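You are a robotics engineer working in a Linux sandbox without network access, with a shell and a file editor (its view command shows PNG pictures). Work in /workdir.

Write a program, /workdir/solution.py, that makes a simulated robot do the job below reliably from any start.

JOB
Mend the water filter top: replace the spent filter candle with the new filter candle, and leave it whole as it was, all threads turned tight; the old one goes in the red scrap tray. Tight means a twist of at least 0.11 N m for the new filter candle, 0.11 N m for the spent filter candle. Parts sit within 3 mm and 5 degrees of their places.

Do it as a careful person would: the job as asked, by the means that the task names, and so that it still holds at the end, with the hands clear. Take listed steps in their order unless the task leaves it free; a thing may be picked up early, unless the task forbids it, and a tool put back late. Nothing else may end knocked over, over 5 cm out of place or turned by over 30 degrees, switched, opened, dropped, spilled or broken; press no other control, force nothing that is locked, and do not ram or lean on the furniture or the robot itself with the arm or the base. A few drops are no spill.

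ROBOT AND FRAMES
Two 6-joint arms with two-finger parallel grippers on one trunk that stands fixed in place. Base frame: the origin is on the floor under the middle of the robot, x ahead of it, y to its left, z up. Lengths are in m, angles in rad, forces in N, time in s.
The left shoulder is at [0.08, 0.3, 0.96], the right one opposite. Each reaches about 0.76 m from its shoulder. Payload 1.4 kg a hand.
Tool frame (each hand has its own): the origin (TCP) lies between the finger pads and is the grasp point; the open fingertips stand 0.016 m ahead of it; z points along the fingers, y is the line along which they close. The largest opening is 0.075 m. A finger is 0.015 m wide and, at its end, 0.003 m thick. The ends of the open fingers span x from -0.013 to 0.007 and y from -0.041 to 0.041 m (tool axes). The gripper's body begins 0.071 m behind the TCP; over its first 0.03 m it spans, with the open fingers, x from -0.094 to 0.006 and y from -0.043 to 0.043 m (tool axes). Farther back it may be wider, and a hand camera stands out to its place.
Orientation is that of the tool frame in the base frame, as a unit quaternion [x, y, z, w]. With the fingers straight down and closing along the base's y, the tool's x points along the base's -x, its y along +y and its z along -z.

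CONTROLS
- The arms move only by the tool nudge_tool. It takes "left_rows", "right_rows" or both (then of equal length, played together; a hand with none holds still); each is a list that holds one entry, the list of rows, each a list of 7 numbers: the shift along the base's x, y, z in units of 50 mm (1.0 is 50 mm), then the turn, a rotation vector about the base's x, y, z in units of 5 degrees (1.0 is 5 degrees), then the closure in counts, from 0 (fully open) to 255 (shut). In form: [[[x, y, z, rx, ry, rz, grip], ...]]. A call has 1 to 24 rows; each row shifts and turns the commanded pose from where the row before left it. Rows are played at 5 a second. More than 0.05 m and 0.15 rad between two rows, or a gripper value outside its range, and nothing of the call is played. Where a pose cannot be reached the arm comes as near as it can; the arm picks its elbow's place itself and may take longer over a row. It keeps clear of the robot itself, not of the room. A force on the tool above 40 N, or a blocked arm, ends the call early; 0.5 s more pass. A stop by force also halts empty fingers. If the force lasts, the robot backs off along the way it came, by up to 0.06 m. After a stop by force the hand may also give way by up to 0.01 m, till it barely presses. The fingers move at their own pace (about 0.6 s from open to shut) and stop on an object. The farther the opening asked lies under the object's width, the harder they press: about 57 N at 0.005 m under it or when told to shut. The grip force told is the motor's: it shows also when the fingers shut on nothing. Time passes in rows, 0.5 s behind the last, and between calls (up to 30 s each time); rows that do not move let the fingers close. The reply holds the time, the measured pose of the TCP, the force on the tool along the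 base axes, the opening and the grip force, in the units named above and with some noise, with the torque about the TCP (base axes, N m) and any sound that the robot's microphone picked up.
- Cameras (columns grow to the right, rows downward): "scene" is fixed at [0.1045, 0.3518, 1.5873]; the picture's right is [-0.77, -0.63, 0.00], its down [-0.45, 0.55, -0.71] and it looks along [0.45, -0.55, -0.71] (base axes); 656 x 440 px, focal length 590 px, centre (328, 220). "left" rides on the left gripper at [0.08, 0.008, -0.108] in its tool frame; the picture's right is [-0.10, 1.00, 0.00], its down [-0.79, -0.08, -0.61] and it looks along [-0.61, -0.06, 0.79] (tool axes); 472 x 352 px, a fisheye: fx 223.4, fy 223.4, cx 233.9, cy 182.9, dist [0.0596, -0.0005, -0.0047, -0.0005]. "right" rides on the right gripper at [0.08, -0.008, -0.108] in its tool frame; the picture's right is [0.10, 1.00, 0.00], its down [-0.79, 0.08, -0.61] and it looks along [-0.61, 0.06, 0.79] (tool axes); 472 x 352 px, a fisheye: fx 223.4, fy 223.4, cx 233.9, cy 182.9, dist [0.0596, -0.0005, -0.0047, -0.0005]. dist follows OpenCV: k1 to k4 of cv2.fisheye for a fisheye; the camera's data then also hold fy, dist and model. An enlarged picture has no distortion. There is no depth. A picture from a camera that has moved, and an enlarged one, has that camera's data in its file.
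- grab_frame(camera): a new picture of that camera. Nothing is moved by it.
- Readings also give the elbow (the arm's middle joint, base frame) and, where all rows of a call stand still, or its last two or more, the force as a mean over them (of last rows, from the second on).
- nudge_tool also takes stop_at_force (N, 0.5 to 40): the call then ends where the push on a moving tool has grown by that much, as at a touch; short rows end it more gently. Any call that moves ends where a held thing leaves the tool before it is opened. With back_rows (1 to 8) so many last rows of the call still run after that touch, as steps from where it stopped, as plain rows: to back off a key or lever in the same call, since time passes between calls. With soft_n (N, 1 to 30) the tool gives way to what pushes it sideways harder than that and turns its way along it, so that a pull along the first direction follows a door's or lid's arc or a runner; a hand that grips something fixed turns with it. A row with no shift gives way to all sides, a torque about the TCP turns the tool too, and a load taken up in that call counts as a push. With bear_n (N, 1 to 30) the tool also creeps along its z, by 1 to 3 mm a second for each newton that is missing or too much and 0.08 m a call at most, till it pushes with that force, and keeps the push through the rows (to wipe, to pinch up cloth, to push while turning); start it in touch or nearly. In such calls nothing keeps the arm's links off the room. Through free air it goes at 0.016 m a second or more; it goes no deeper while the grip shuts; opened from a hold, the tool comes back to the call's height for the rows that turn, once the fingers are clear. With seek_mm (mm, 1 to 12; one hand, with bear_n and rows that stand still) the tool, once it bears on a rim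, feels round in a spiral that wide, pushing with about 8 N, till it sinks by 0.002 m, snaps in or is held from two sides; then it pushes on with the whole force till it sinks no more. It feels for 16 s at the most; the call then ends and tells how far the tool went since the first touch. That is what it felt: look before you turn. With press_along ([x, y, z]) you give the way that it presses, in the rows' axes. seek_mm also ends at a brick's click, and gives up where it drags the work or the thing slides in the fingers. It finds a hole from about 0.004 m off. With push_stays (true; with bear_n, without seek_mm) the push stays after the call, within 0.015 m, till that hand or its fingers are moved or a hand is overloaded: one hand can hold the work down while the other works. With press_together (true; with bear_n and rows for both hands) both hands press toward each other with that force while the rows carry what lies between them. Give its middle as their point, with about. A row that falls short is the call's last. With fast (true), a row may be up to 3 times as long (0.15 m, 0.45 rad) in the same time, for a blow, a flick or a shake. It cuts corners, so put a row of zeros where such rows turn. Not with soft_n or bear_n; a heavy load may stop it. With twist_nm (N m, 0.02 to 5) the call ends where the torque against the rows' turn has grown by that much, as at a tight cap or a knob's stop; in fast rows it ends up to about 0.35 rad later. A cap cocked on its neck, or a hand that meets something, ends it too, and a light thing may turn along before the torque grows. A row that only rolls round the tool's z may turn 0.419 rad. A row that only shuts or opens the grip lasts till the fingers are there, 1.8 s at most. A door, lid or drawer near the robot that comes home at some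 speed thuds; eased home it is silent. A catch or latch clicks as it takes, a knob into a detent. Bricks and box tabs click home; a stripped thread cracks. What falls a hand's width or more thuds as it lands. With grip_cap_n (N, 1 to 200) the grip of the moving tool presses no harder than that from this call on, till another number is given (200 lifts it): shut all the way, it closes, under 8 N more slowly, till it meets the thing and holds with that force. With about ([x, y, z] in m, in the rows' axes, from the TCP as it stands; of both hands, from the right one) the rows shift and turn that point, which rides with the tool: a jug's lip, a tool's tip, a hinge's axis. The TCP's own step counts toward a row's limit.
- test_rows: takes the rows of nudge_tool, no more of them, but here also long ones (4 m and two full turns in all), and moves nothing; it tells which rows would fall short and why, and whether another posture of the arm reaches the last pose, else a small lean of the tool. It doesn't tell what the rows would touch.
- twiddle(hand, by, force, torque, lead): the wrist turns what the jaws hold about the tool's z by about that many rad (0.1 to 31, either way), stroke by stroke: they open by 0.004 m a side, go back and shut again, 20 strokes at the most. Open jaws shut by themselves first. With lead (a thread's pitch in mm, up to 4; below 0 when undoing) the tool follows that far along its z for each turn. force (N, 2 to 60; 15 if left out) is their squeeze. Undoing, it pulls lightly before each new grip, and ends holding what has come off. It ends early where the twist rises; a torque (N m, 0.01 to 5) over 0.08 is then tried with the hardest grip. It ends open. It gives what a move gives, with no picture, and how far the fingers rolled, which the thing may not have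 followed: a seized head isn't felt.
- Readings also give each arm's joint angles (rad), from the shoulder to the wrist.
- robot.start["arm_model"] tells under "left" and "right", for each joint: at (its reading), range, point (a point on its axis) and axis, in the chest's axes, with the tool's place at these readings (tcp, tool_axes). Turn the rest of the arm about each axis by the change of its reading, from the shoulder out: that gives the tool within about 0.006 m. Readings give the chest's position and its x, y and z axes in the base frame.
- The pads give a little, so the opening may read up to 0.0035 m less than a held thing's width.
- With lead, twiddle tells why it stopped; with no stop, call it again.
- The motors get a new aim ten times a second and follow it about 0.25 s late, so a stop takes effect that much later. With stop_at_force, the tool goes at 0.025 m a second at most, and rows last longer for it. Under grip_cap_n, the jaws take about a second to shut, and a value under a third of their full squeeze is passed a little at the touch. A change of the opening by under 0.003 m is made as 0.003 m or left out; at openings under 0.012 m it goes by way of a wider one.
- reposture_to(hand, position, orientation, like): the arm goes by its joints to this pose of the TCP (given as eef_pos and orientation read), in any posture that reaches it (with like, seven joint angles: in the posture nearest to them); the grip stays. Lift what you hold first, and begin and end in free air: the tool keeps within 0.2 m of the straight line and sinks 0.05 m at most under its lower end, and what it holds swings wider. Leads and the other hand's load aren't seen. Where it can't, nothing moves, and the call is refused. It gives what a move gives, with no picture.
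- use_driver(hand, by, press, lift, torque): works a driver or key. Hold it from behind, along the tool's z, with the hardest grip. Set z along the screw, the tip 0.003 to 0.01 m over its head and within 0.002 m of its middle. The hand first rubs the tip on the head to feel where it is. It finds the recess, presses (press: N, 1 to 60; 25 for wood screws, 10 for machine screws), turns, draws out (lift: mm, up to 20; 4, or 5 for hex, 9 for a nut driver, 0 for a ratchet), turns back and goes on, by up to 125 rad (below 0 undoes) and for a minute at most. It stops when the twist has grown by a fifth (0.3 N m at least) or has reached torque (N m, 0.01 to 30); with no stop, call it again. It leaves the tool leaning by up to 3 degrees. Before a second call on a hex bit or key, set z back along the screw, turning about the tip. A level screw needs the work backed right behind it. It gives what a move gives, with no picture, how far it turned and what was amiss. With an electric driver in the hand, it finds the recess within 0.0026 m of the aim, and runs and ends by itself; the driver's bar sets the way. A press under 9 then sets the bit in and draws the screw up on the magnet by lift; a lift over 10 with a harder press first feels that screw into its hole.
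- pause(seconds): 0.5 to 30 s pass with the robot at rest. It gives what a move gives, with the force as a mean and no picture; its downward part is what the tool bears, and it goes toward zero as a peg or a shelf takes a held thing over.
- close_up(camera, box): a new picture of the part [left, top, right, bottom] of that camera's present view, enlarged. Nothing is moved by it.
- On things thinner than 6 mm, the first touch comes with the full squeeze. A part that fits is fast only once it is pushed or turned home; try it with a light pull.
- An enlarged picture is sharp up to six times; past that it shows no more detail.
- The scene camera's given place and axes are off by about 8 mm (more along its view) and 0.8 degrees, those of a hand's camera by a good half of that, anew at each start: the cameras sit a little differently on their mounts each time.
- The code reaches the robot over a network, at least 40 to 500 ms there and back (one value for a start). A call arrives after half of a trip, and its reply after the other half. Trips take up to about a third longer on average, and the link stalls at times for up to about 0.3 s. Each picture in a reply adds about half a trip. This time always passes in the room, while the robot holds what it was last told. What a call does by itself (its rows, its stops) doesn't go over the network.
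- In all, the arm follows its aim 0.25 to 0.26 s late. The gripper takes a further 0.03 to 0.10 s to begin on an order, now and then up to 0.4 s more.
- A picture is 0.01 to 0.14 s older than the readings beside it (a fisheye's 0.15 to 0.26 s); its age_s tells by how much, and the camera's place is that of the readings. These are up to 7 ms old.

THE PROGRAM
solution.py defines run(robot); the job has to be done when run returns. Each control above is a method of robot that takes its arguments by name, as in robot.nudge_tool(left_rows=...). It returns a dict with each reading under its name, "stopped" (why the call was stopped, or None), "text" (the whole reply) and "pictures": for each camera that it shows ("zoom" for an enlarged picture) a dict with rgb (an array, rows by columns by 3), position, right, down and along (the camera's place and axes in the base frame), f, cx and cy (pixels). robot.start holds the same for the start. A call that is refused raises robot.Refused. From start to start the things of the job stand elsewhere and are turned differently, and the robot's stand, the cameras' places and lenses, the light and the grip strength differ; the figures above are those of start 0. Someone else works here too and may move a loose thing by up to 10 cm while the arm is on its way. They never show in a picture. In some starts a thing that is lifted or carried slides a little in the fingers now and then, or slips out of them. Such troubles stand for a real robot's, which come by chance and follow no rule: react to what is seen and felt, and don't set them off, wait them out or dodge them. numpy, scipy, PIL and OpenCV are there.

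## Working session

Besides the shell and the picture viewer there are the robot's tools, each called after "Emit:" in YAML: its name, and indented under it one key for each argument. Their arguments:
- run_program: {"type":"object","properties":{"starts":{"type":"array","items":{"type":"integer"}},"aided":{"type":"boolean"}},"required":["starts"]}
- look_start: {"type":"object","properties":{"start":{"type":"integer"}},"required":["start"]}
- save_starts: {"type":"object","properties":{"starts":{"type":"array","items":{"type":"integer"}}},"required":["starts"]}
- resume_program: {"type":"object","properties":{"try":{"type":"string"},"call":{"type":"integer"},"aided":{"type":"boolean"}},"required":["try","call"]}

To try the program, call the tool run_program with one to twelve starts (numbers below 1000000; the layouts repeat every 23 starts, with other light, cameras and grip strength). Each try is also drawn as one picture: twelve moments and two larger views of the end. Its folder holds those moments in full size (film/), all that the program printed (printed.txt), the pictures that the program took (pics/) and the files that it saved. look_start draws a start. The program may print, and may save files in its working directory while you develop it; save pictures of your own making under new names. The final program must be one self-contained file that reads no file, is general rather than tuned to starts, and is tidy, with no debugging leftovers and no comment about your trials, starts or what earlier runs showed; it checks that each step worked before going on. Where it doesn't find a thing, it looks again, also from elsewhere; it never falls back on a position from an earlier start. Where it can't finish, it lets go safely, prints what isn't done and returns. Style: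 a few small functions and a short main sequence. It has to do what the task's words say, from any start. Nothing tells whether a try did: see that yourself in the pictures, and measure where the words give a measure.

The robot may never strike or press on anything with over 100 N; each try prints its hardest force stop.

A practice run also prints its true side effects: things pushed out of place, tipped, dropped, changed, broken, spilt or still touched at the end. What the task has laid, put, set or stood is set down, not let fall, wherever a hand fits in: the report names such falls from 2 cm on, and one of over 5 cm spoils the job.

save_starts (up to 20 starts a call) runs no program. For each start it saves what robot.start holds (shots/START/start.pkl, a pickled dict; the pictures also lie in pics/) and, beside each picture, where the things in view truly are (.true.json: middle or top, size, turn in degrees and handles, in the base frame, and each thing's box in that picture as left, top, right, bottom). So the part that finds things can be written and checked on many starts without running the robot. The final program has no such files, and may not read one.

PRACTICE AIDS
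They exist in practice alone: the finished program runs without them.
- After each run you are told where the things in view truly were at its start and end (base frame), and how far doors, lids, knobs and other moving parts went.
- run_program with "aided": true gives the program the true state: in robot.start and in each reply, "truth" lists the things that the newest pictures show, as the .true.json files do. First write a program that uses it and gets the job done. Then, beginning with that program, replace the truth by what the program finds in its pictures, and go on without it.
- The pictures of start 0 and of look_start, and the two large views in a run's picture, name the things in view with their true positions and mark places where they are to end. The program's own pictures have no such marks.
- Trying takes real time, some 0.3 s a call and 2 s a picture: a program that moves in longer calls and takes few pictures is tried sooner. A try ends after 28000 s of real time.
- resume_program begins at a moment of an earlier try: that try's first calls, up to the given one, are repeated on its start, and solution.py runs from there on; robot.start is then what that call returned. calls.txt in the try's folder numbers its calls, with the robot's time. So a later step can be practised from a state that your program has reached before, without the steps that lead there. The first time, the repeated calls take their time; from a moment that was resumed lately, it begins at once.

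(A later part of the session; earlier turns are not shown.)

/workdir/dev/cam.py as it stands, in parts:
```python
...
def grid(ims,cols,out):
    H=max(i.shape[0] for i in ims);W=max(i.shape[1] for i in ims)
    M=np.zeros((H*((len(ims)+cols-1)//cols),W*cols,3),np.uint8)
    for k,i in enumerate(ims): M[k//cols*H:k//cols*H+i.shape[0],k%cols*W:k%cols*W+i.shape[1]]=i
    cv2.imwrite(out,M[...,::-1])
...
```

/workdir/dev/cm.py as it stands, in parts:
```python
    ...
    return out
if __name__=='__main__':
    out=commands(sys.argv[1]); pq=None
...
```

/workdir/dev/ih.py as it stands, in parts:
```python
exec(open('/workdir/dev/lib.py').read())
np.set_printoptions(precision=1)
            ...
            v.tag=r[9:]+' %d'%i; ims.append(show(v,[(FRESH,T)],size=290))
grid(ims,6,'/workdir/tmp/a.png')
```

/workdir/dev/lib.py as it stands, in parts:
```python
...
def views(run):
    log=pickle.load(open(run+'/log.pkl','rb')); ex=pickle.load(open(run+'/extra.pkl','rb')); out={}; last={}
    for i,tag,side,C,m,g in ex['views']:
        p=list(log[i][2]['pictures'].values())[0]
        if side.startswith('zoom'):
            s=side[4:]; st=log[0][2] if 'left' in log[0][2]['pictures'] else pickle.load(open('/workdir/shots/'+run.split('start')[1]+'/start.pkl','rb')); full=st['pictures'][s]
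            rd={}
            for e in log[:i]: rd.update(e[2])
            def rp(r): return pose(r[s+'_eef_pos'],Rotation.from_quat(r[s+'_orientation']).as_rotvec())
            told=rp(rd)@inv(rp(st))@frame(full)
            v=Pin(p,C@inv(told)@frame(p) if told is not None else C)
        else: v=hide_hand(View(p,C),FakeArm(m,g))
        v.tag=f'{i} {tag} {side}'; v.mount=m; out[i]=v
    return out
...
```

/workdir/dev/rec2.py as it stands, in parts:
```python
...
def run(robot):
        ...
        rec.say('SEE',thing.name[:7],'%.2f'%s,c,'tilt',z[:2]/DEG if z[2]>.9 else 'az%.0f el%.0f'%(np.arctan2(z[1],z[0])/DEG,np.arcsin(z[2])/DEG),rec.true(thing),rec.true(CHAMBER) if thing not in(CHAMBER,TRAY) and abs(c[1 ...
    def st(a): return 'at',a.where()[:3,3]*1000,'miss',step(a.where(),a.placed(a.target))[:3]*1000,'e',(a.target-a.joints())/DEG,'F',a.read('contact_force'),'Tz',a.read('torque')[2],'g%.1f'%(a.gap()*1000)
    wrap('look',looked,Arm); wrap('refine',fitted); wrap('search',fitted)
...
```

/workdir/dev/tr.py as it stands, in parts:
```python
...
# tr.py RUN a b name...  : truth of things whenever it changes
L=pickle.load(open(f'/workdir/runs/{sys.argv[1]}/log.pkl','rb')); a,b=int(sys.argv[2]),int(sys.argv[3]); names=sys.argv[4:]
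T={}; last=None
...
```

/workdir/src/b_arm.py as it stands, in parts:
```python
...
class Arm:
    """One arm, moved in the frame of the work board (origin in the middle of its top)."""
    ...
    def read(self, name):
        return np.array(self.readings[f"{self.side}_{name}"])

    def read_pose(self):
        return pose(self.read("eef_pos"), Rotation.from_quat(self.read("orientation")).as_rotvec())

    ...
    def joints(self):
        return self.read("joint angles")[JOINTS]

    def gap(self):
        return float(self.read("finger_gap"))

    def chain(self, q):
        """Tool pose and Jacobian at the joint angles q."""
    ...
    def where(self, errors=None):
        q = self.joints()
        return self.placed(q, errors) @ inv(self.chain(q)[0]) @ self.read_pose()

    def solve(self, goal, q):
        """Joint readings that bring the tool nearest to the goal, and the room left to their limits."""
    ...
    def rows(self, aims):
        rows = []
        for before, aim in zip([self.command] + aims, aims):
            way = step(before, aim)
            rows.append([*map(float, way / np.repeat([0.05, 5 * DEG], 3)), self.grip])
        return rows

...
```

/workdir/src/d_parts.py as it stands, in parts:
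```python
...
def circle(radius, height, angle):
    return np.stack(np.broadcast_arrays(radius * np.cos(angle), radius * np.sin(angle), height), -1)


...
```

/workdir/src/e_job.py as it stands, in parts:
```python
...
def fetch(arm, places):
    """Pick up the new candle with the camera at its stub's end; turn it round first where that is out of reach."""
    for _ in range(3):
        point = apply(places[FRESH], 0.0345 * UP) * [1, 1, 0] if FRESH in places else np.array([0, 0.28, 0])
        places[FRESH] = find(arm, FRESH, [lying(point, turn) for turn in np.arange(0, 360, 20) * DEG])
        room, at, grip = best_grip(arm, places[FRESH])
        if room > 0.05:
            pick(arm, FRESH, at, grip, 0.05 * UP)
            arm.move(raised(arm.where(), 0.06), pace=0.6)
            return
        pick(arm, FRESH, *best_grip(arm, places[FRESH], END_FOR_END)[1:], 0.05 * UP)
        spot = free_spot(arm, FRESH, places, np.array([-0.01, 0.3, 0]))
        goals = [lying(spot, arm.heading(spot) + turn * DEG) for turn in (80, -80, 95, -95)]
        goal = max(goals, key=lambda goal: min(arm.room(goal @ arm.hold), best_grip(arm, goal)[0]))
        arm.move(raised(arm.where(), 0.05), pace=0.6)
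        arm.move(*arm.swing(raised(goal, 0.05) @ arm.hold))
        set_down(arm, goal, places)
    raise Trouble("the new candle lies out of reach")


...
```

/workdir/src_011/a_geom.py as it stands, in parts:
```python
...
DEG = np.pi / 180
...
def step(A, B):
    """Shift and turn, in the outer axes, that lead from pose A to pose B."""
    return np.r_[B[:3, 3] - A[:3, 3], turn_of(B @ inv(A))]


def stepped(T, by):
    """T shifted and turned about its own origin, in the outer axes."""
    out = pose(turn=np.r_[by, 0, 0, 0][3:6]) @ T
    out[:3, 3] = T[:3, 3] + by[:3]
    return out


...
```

```bash
cd /workdir; cat > dev/jm.py <<'E'
exec(open('/workdir/dev/lib.py').read())
np.set_printoptions(precision=2)
def data(run,side='right'):
    log=pickle.load(open('/workdir/runs/'+run+'/log.pkl','rb'))
    class R: start=log[0][2]
    rd=dict(R.start); a=Arm(R,side,rd); a.errors[:]=0; out=[]; qc=a.joints(); a.range[:,0]-=.1; a.range[:,1]+=.1
    for i,e in enumerate(log):
        rd.update(e[2])
        if side+'_rows' in e[1]:
            if e[2]['stopped'] or 'out of reach' in e[2]['text']: break
            path=[]
            for r in e[1][side+'_rows'][0]:
                a.command=stepped(a.command,np.array(r[:6])*np.repeat([.05,5*DEG],3)); qc=a.solve(a.command,qc)[0]; path.append(qc)
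            q=a.joints(); T,J=a.chain(q)
            out.append(dict(i=i,path=np.array(path),q=q,gap=a.gap(),grip=r[6],T=a.read_pose(),J=J,F=a.read('contact_force'),M=a.read('torque'),t=rd['time_s'],model=step(T,a.read_pose())))
    return out
if __name__=='__main__':
    from multiprocessing import Pool
    runs=sys.argv[1:]
    with Pool(4) as p: D=p.map(data,runs)
    pickle.dump(dict(zip(runs,D)),open('/workdir/tmp/jm.pkl','wb'))
    for r,d in zip(runs,D): print(r,len(d),np.abs([x['model'] for x in d]).max(0)*[1000,1000,1000,57,57,57])
E
nproc; time python3 dev/jm.py 012_start{23,26,27,28,30,31,32,33,34}
```

```text
2
012_start23 137 [0.75 0.68 0.84 0.15 0.15 0.18]
012_start26 604 [0.88 0.84 1.   0.18 0.23 0.2 ]
012_start27 373 [0.94 0.92 1.16 0.16 0.22 0.18]
012_start28 474 [0.84 0.97 0.98 0.18 0.23 0.2 ]
012_start30 158 [1.05 0.74 0.82 0.13 0.21 0.23]
012_start31 146 [0.65 0.71 0.95 0.15 0.27 0.16]
012_start32 841 [0.74 1.09 1.04 0.18 0.21 0.21]
012_start33 386 [0.88 0.77 0.96 0.16 0.21 0.18]
012_start34 316 [0.81 0.76 1.04 0.15 0.22 0.19]
real	0m8.704s
user	0m15.767s
sys	0m0.469s
```

```bash
cd /workdir; cat > dev/jm2.py <<'E'
import pickle,numpy as np
import matplotlib; matplotlib.use('Agg'); import matplotlib.pyplot as plt
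D=pickle.load(open('/workdir/tmp/jm.pkl','rb')); DEG=np.pi/180
runs=['012_start26','012_start27','012_start28','012_start32']
fig,ax=plt.subplots(len(runs),6,figsize=(20,12))
for k,r in enumerate(runs):
    d=D[r]
    for j in range(6):
        X=[]
        for a,b in zip(d,d[1:]):
            if b['T'][2,3]<.747+.13 and b['gap']<.056 and b['grip']>250 : continue
            p=np.r_[a['path'][-1,j],b['path'][:,j]]; dq=b['q'][j]-a['q'][j]
            # last direction: net of last run
            dp=np.diff(p); idx=np.nonzero(abs(dp)>.001)[0]
            if not len(idx): continue
            s=np.sign(dp[idx[-1]]); run=0
            for t in idx[::-1]:
                if np.sign(dp[t])!=s: break
                run+=abs(dp[t])
            if run<4*DEG: continue
            X.append((abs(b['J'][2,1]),(p[-1]-b['q'][j])/DEG,s,b['grip']>250,abs(dp[idx[-1]])/DEG))
        X=np.array(X)
        ax[k,j].scatter(X[:,0],X[:,1],c=np.where(X[:,2]>0,'r','b'),s=6+6*X[:,4],marker='o',alpha=.5); ax[k,j].set_title(f'{r[-2:]} j{j+1}'); ax[k,j].grid(); ax[k,j].set_ylim(-3,3)
plt.tight_layout(); plt.savefig('/workdir/tmp/a.png',dpi=80)
E
python3 dev/jm2.py
```

```text
Traceback (most recent call last):
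  File "/workdir/dev/jm2.py", line 2, in <module>
    import matplotlib; matplotlib.use('Agg'); import matplotlib.pyplot as plt
    ^^^^^^^^^^^^^^^^^
ModuleNotFoundError: No module named 'matplotlib'
```

View /workdir/tmp/a.png

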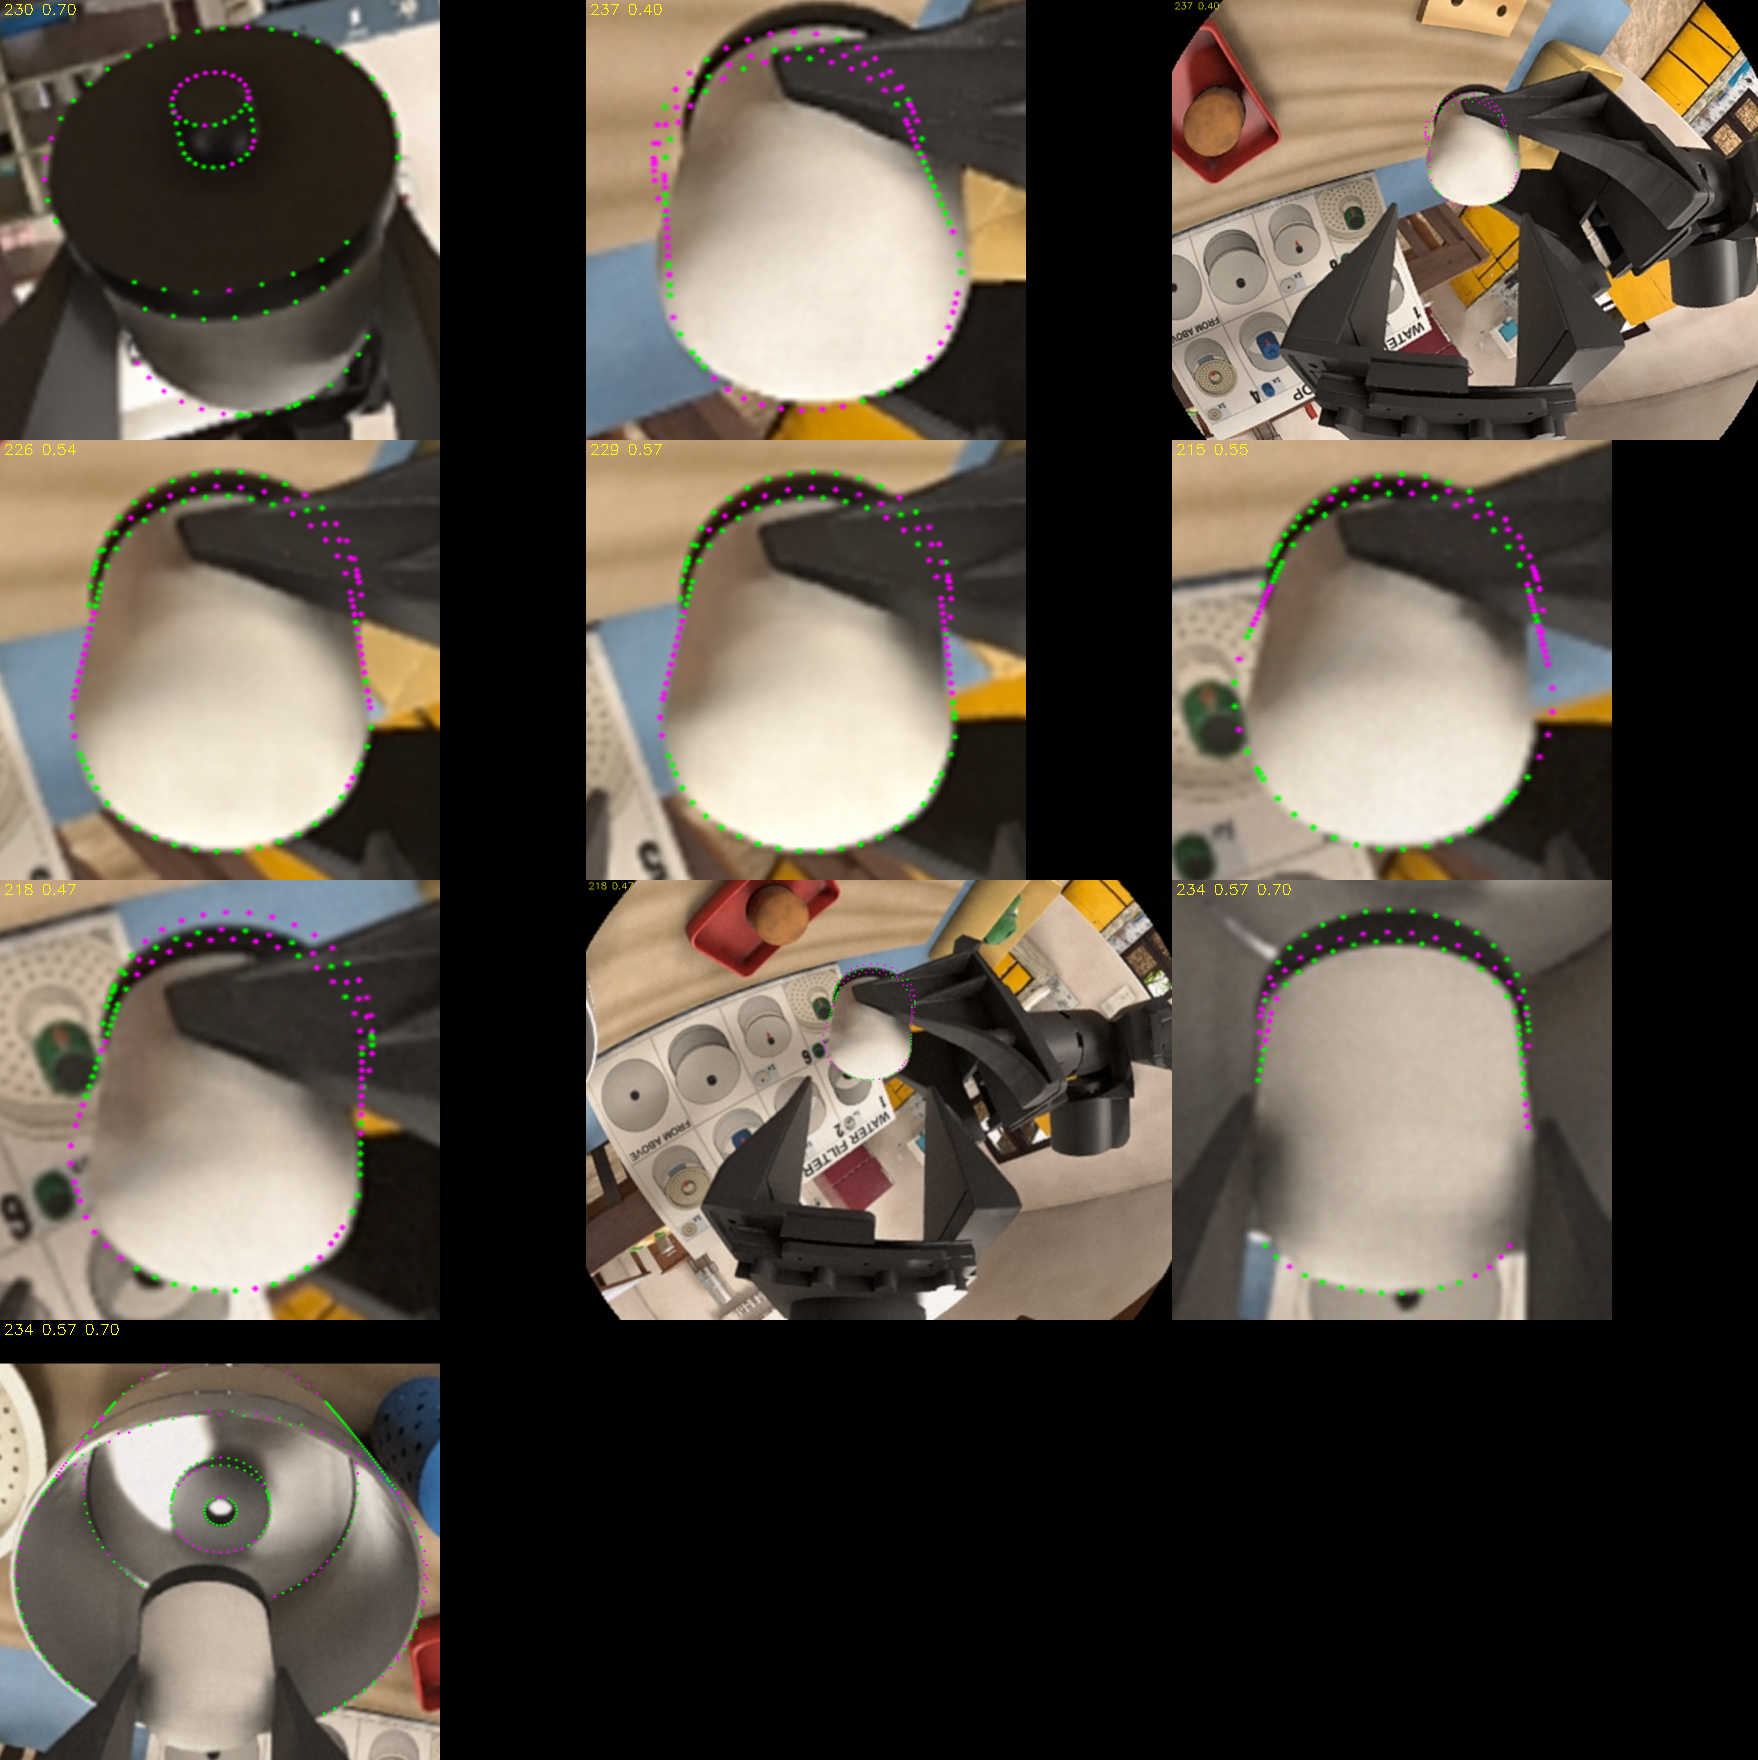

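```bash
cd /workdir; cat > dev/pl.py <<'E'
import cv2,numpy as np
def plot(series,xr,yr,title='',size=(300,260),line=False):
    im=np.full((size[1],size[0],3),255,np.uint8)
    def px(x,y): return int((x-xr[0])/(xr[1]-xr[0])*size[0]),int((1-(y-yr[0])/(yr[1]-yr[0]))*size[1])
    for y in np.arange(np.ceil(yr[0]),yr[1]): cv2.line(im,px(xr[0],y),px(xr[1],y),(120,120,120) if y==0 else (215,215,215))
    for X,Y,c in series:
        P=[px(x,y) for x,y in zip(X,Y)]
        for p in P: cv2.circle(im,p,2,c,-1)
        if line: cv2.polylines(im,[np.array(P,np.int32)],False,c)
    cv2.putText(im,title,(3,14),0,.45,(0,0,0)); cv2.rectangle(im,(0,0),(size[0]-1,size[1]-1),(0,0,0)); return im
def save(rows,f='/workdir/tmp/a.png'): cv2.imwrite(f,np.vstack([np.hstack(r) for r in rows]))
E
cat > dev/jm2.py <<'E'
import pickle,numpy as np
from pl import *
D=pickle.load(open('/workdir/tmp/jm.pkl','rb')); DEG=np.pi/180
runs=['012_start26','012_start27','012_start28','012_start32']; rows=[]
for k,r in enumerate(runs):
    d=D[r]; rows.append([])
    for j in range(6):
        X=[]
        for a,b in zip(d,d[1:]):
            if b['T'][2,3]<.747+.13 and b['gap']<.056 and b['grip']>250 : continue
            p=np.r_[a['path'][-1,j],b['path'][:,j]]; dq=b['q'][j]-a['q'][j]
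            dp=np.diff(p); idx=np.nonzero(abs(dp)>.001)[0]
            if not len(idx): continue
            s=np.sign(dp[idx[-1]]); run=0
            for t in idx[::-1]:
                if np.sign(dp[t])!=s: break
                run+=abs(dp[t])
            if run<4*DEG: continue
            X.append((abs(b['J'][2,1]),(p[-1]-b['q'][j])/DEG,s,b['grip']>250,abs(dp[idx[-1]])/DEG))
        X=np.array(X); S=[]
        for s,l,c in((1,0,(0,0,255)),(1,1,(0,160,255)),(-1,0,(255,0,0)),(-1,1,(200,200,0))):
            m=(X[:,2]==s)&(X[:,3]==l); S.append((X[m,0],X[m,1],c))
        rows[-1].append(plot(S,(.2,.65),(-3,3),f'{r[-2:]} j{j+1}'))
save(rows)
E
cd dev; python3 jm2.py
```

```text
(no output)
```

View /workdir/tmp/a.png

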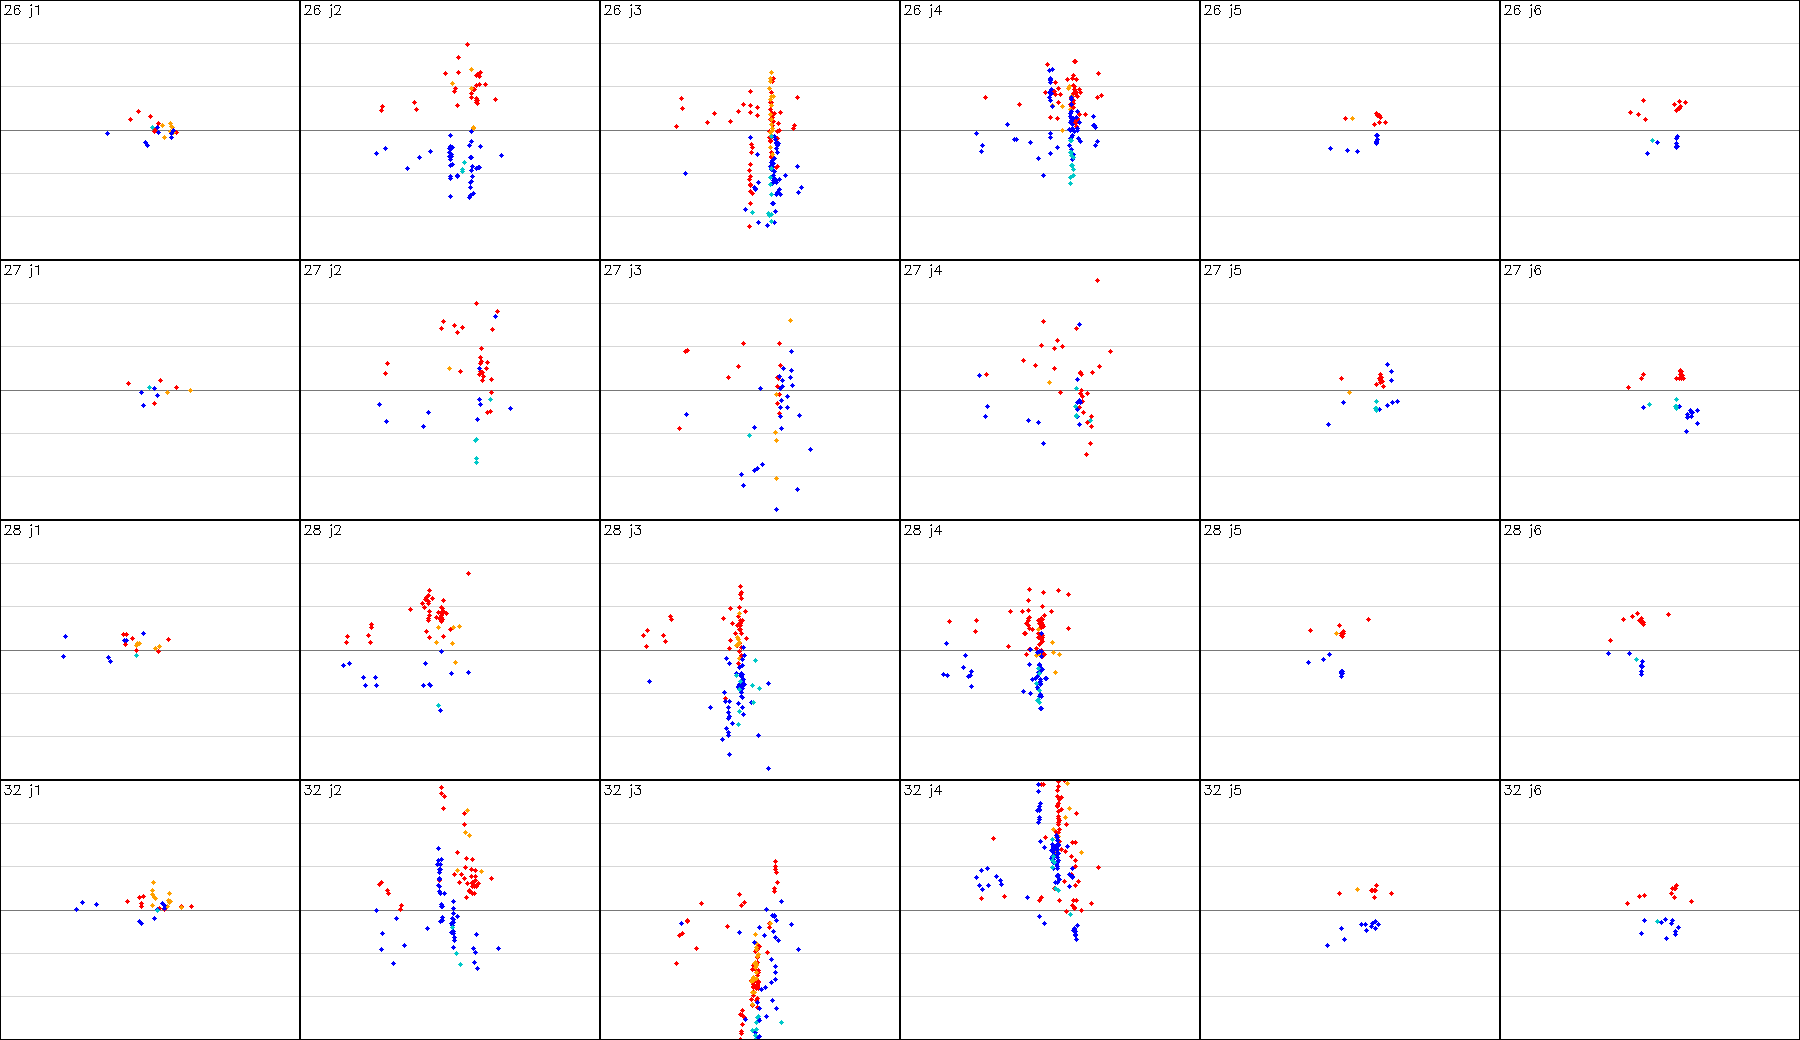

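```bash
cd /workdir/dev; cat > jm3.py <<'E'
import pickle,numpy as np
from pl import *
D=pickle.load(open('/workdir/tmp/jm.pkl','rb')); DEG=np.pi/180
runs=['012_start26','012_start28','012_start32']; rows=[]
for k,r in enumerate(runs):
    d=D[r]; I=[b['i'] for b in d]; lag=np.array([b['path'][-1]-b['q'] for b in d]); c=np.array([b['J']@l for b,l in zip(d,lag)])
    rows.append([plot([(I,lag[:,j]/DEG,col) for j,col in((1,(0,0,255)),(2,(0,150,0)),(3,(255,0,0)))],(0,I[-1]),(-5,5),r+' j2 red j3 green j4 blue',(900,380)),
      plot([(I,c[:,j]*200,col) for j,col in((0,(0,0,255)),(1,(0,150,0)),(2,(255,0,0)))]+[(I,c[:,4]/DEG,(0,0,0))],(0,I[-1]),(-5,5),r+' x red y green z blue (5mm), ry black',(900,380))])
save(rows)
E
python3 jm3.py
```

```text
(no output)
```

View /workdir/tmp/a.png

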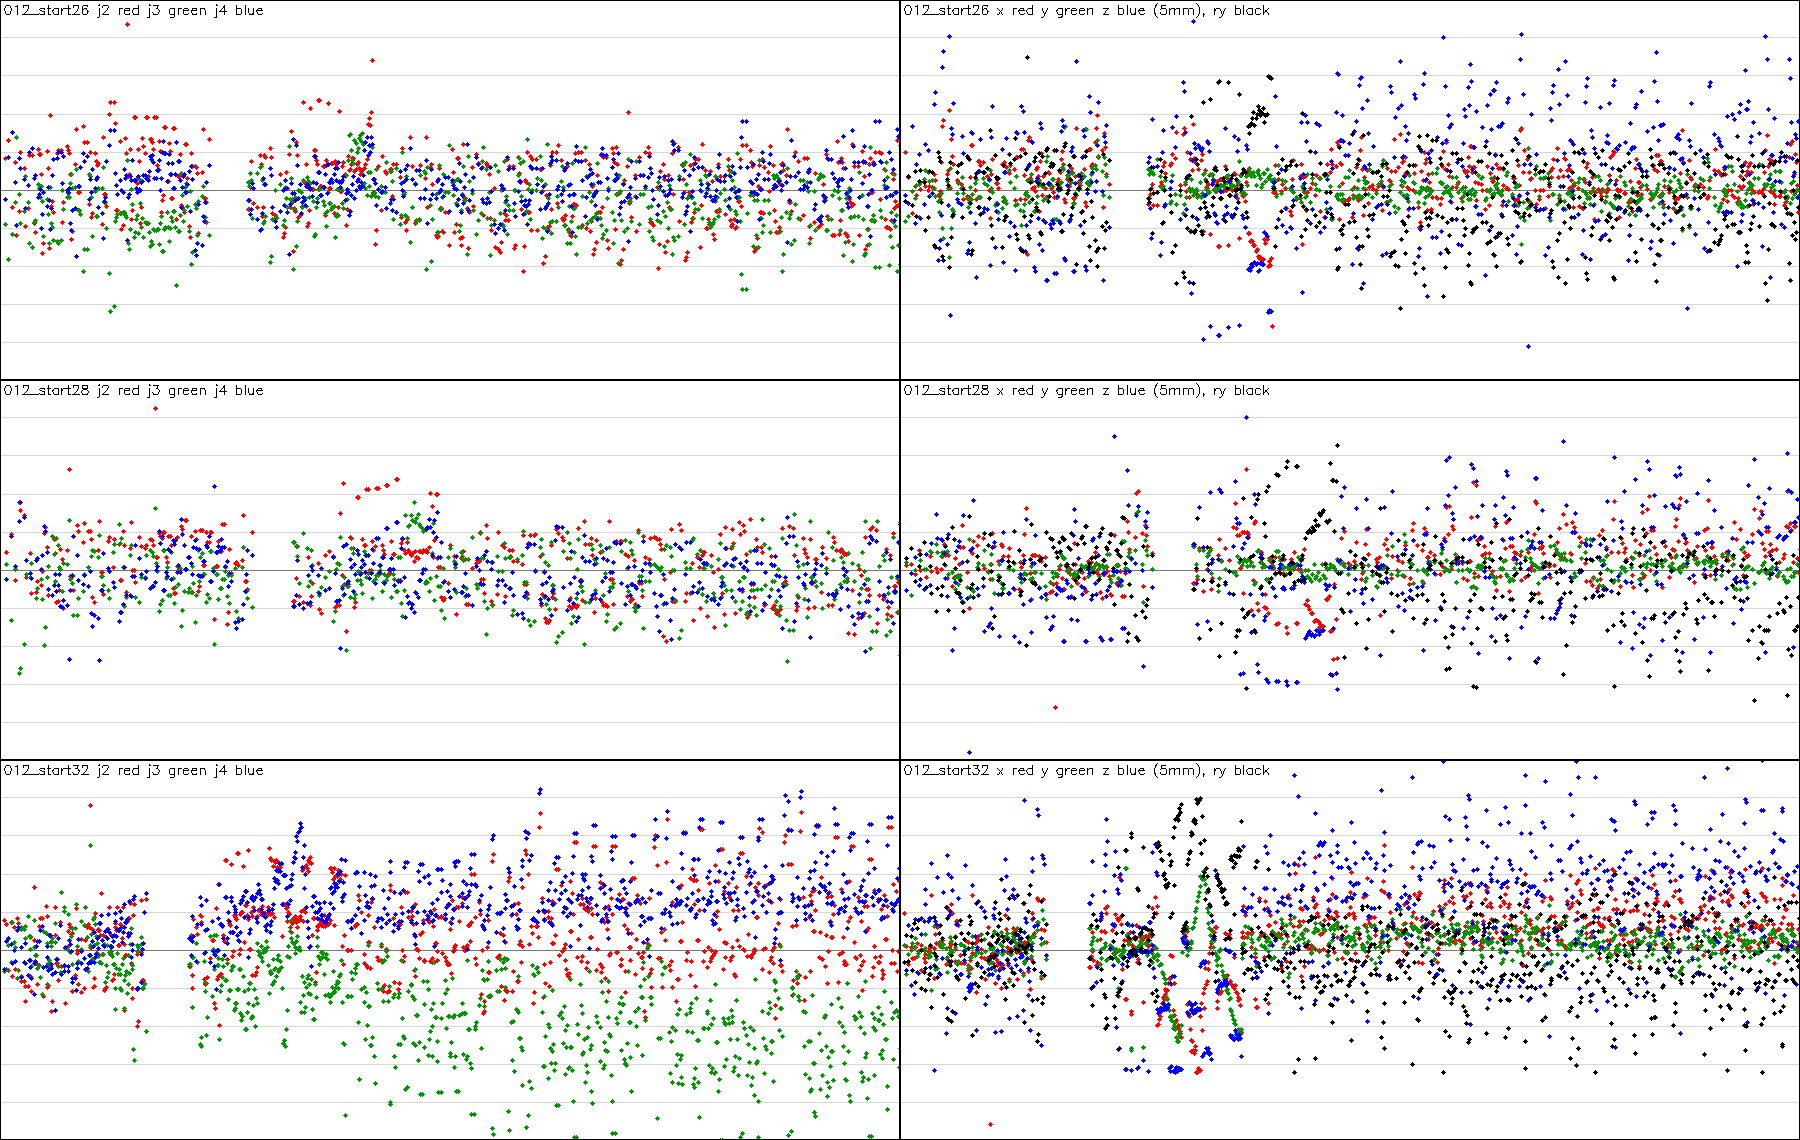

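```bash
cd /workdir/dev; cat > jm4.py <<'E'
import pickle,numpy as np
from pl import *
np.set_printoptions(precision=2,suppress=True,linewidth=200)
D=pickle.load(open('/workdir/tmp/jm.pkl','rb')); DEG=np.pi/180
runs=['012_start26','012_start27','012_start32','012_start33']; rows=[]
K=np.array([80,80,80,10,10,10])
for k,r in enumerate(runs):
    d=D[r]; I=[b['i'] for b in d]; lag=np.array([b['path'][-1]-b['q'] for b in d]); tau=np.array([-b['J'].T@np.r_[b['F'],b['M']] for b in d])
    n=120
    for j in range(6):
        c=np.polyfit(lag[:n,j],tau[:n,j],1); print(r,j,c,np.std(tau[:n,j]-np.polyval(c,lag[:n,j])),np.std(tau[:n,j]))
    res=lag-tau/K; c=np.array([b['J']@l for b,l in zip(d,res)])
    rows.append([plot([(I,res[:,j]/DEG,col) for j,col in((1,(0,0,255)),(2,(0,150,0)),(3,(255,0,0)))],(0,I[-1]),(-5,5),r+' j2 red j3 green j4 blue',(900,300)),
      plot([(I,c[:,j]*200,col) for j,col in((0,(0,0,255)),(1,(0,150,0)),(2,(255,0,0)))]+[(I,c[:,4]/DEG,(0,0,0))],(0,I[-1]),(-5,5),r+' x red y green z blue (5mm), ry black',(900,300))])
save(rows)
E
python3 jm4.py
```

```text
012_start26 0 [28.23  0.02] 0.2670596952921676 0.29111745366671565
012_start26 1 [15.8  -0.19] 0.7637951516210961 0.8140121395975235
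012_start26 2 [32.17  0.28] 0.6247429680969898 0.7406192739461519
012_start26 3 [-9.43 -0.1 ] 0.5717992037331764 0.5803356628965022
012_start26 4 [ 2.82 -0.01] 0.1036937094657203 0.1053856932702098
012_start26 5 [ 8.83 -0.01] 0.0767134913454433 0.0946198307783071
012_start27 0 [40.53  0.02] 0.24727740152495753 0.29508141807303295
012_start27 1 [18.8  -0.01] 0.8312358752986967 0.8996261849322849
012_start27 2 [23.48  0.04] 0.7277744992204861 0.797409336559731
012_start27 3 [-14.08  -0.11] 0.597699869502821 0.6166152941672931
012_start27 4 [4.99 0.  ] 0.09539979969085959 0.10097129050888859
012_start27 5 [11.64  0.02] 0.07445333787973048 0.10376152741196541
012_start32 0 [39.85  0.01] 0.2728420488419104 0.296915527190991
012_start32 1 [24.14 -0.04] 0.7165630639574017 0.7997545459016291
012_start32 2 [34.09 -0.12] 0.6513006566097372 0.7517495849642774
012_start32 3 [-14.66  -0.13] 0.5332080757336427 0.5494475219489645
012_start32 4 [ 1.88 -0.01] 0.11095512568526351 0.11156486087014375
012_start32 5 [8.55 0.  ] 0.06667096483734156 0.08049063574369819
012_start33 0 [16.44 -0.03] 0.26236113656117016 0.2723756446489507
012_start33 1 [20.16 -0.13] 0.7497542032752641 0.8155657790840439
012_start33 2 [25.56 -0.14] 0.6729617427025293 0.7788904602687913
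012_start33 3 [-12.87  -0.22] 0.49638248890534425 0.517337572035688
012_start33 4 [ 1.   -0.01] 0.10109657233916099 0.1012646627493914
012_start33 5 [ 5.81 -0.01] 0.07346376196582514 0.08158334367205869
```

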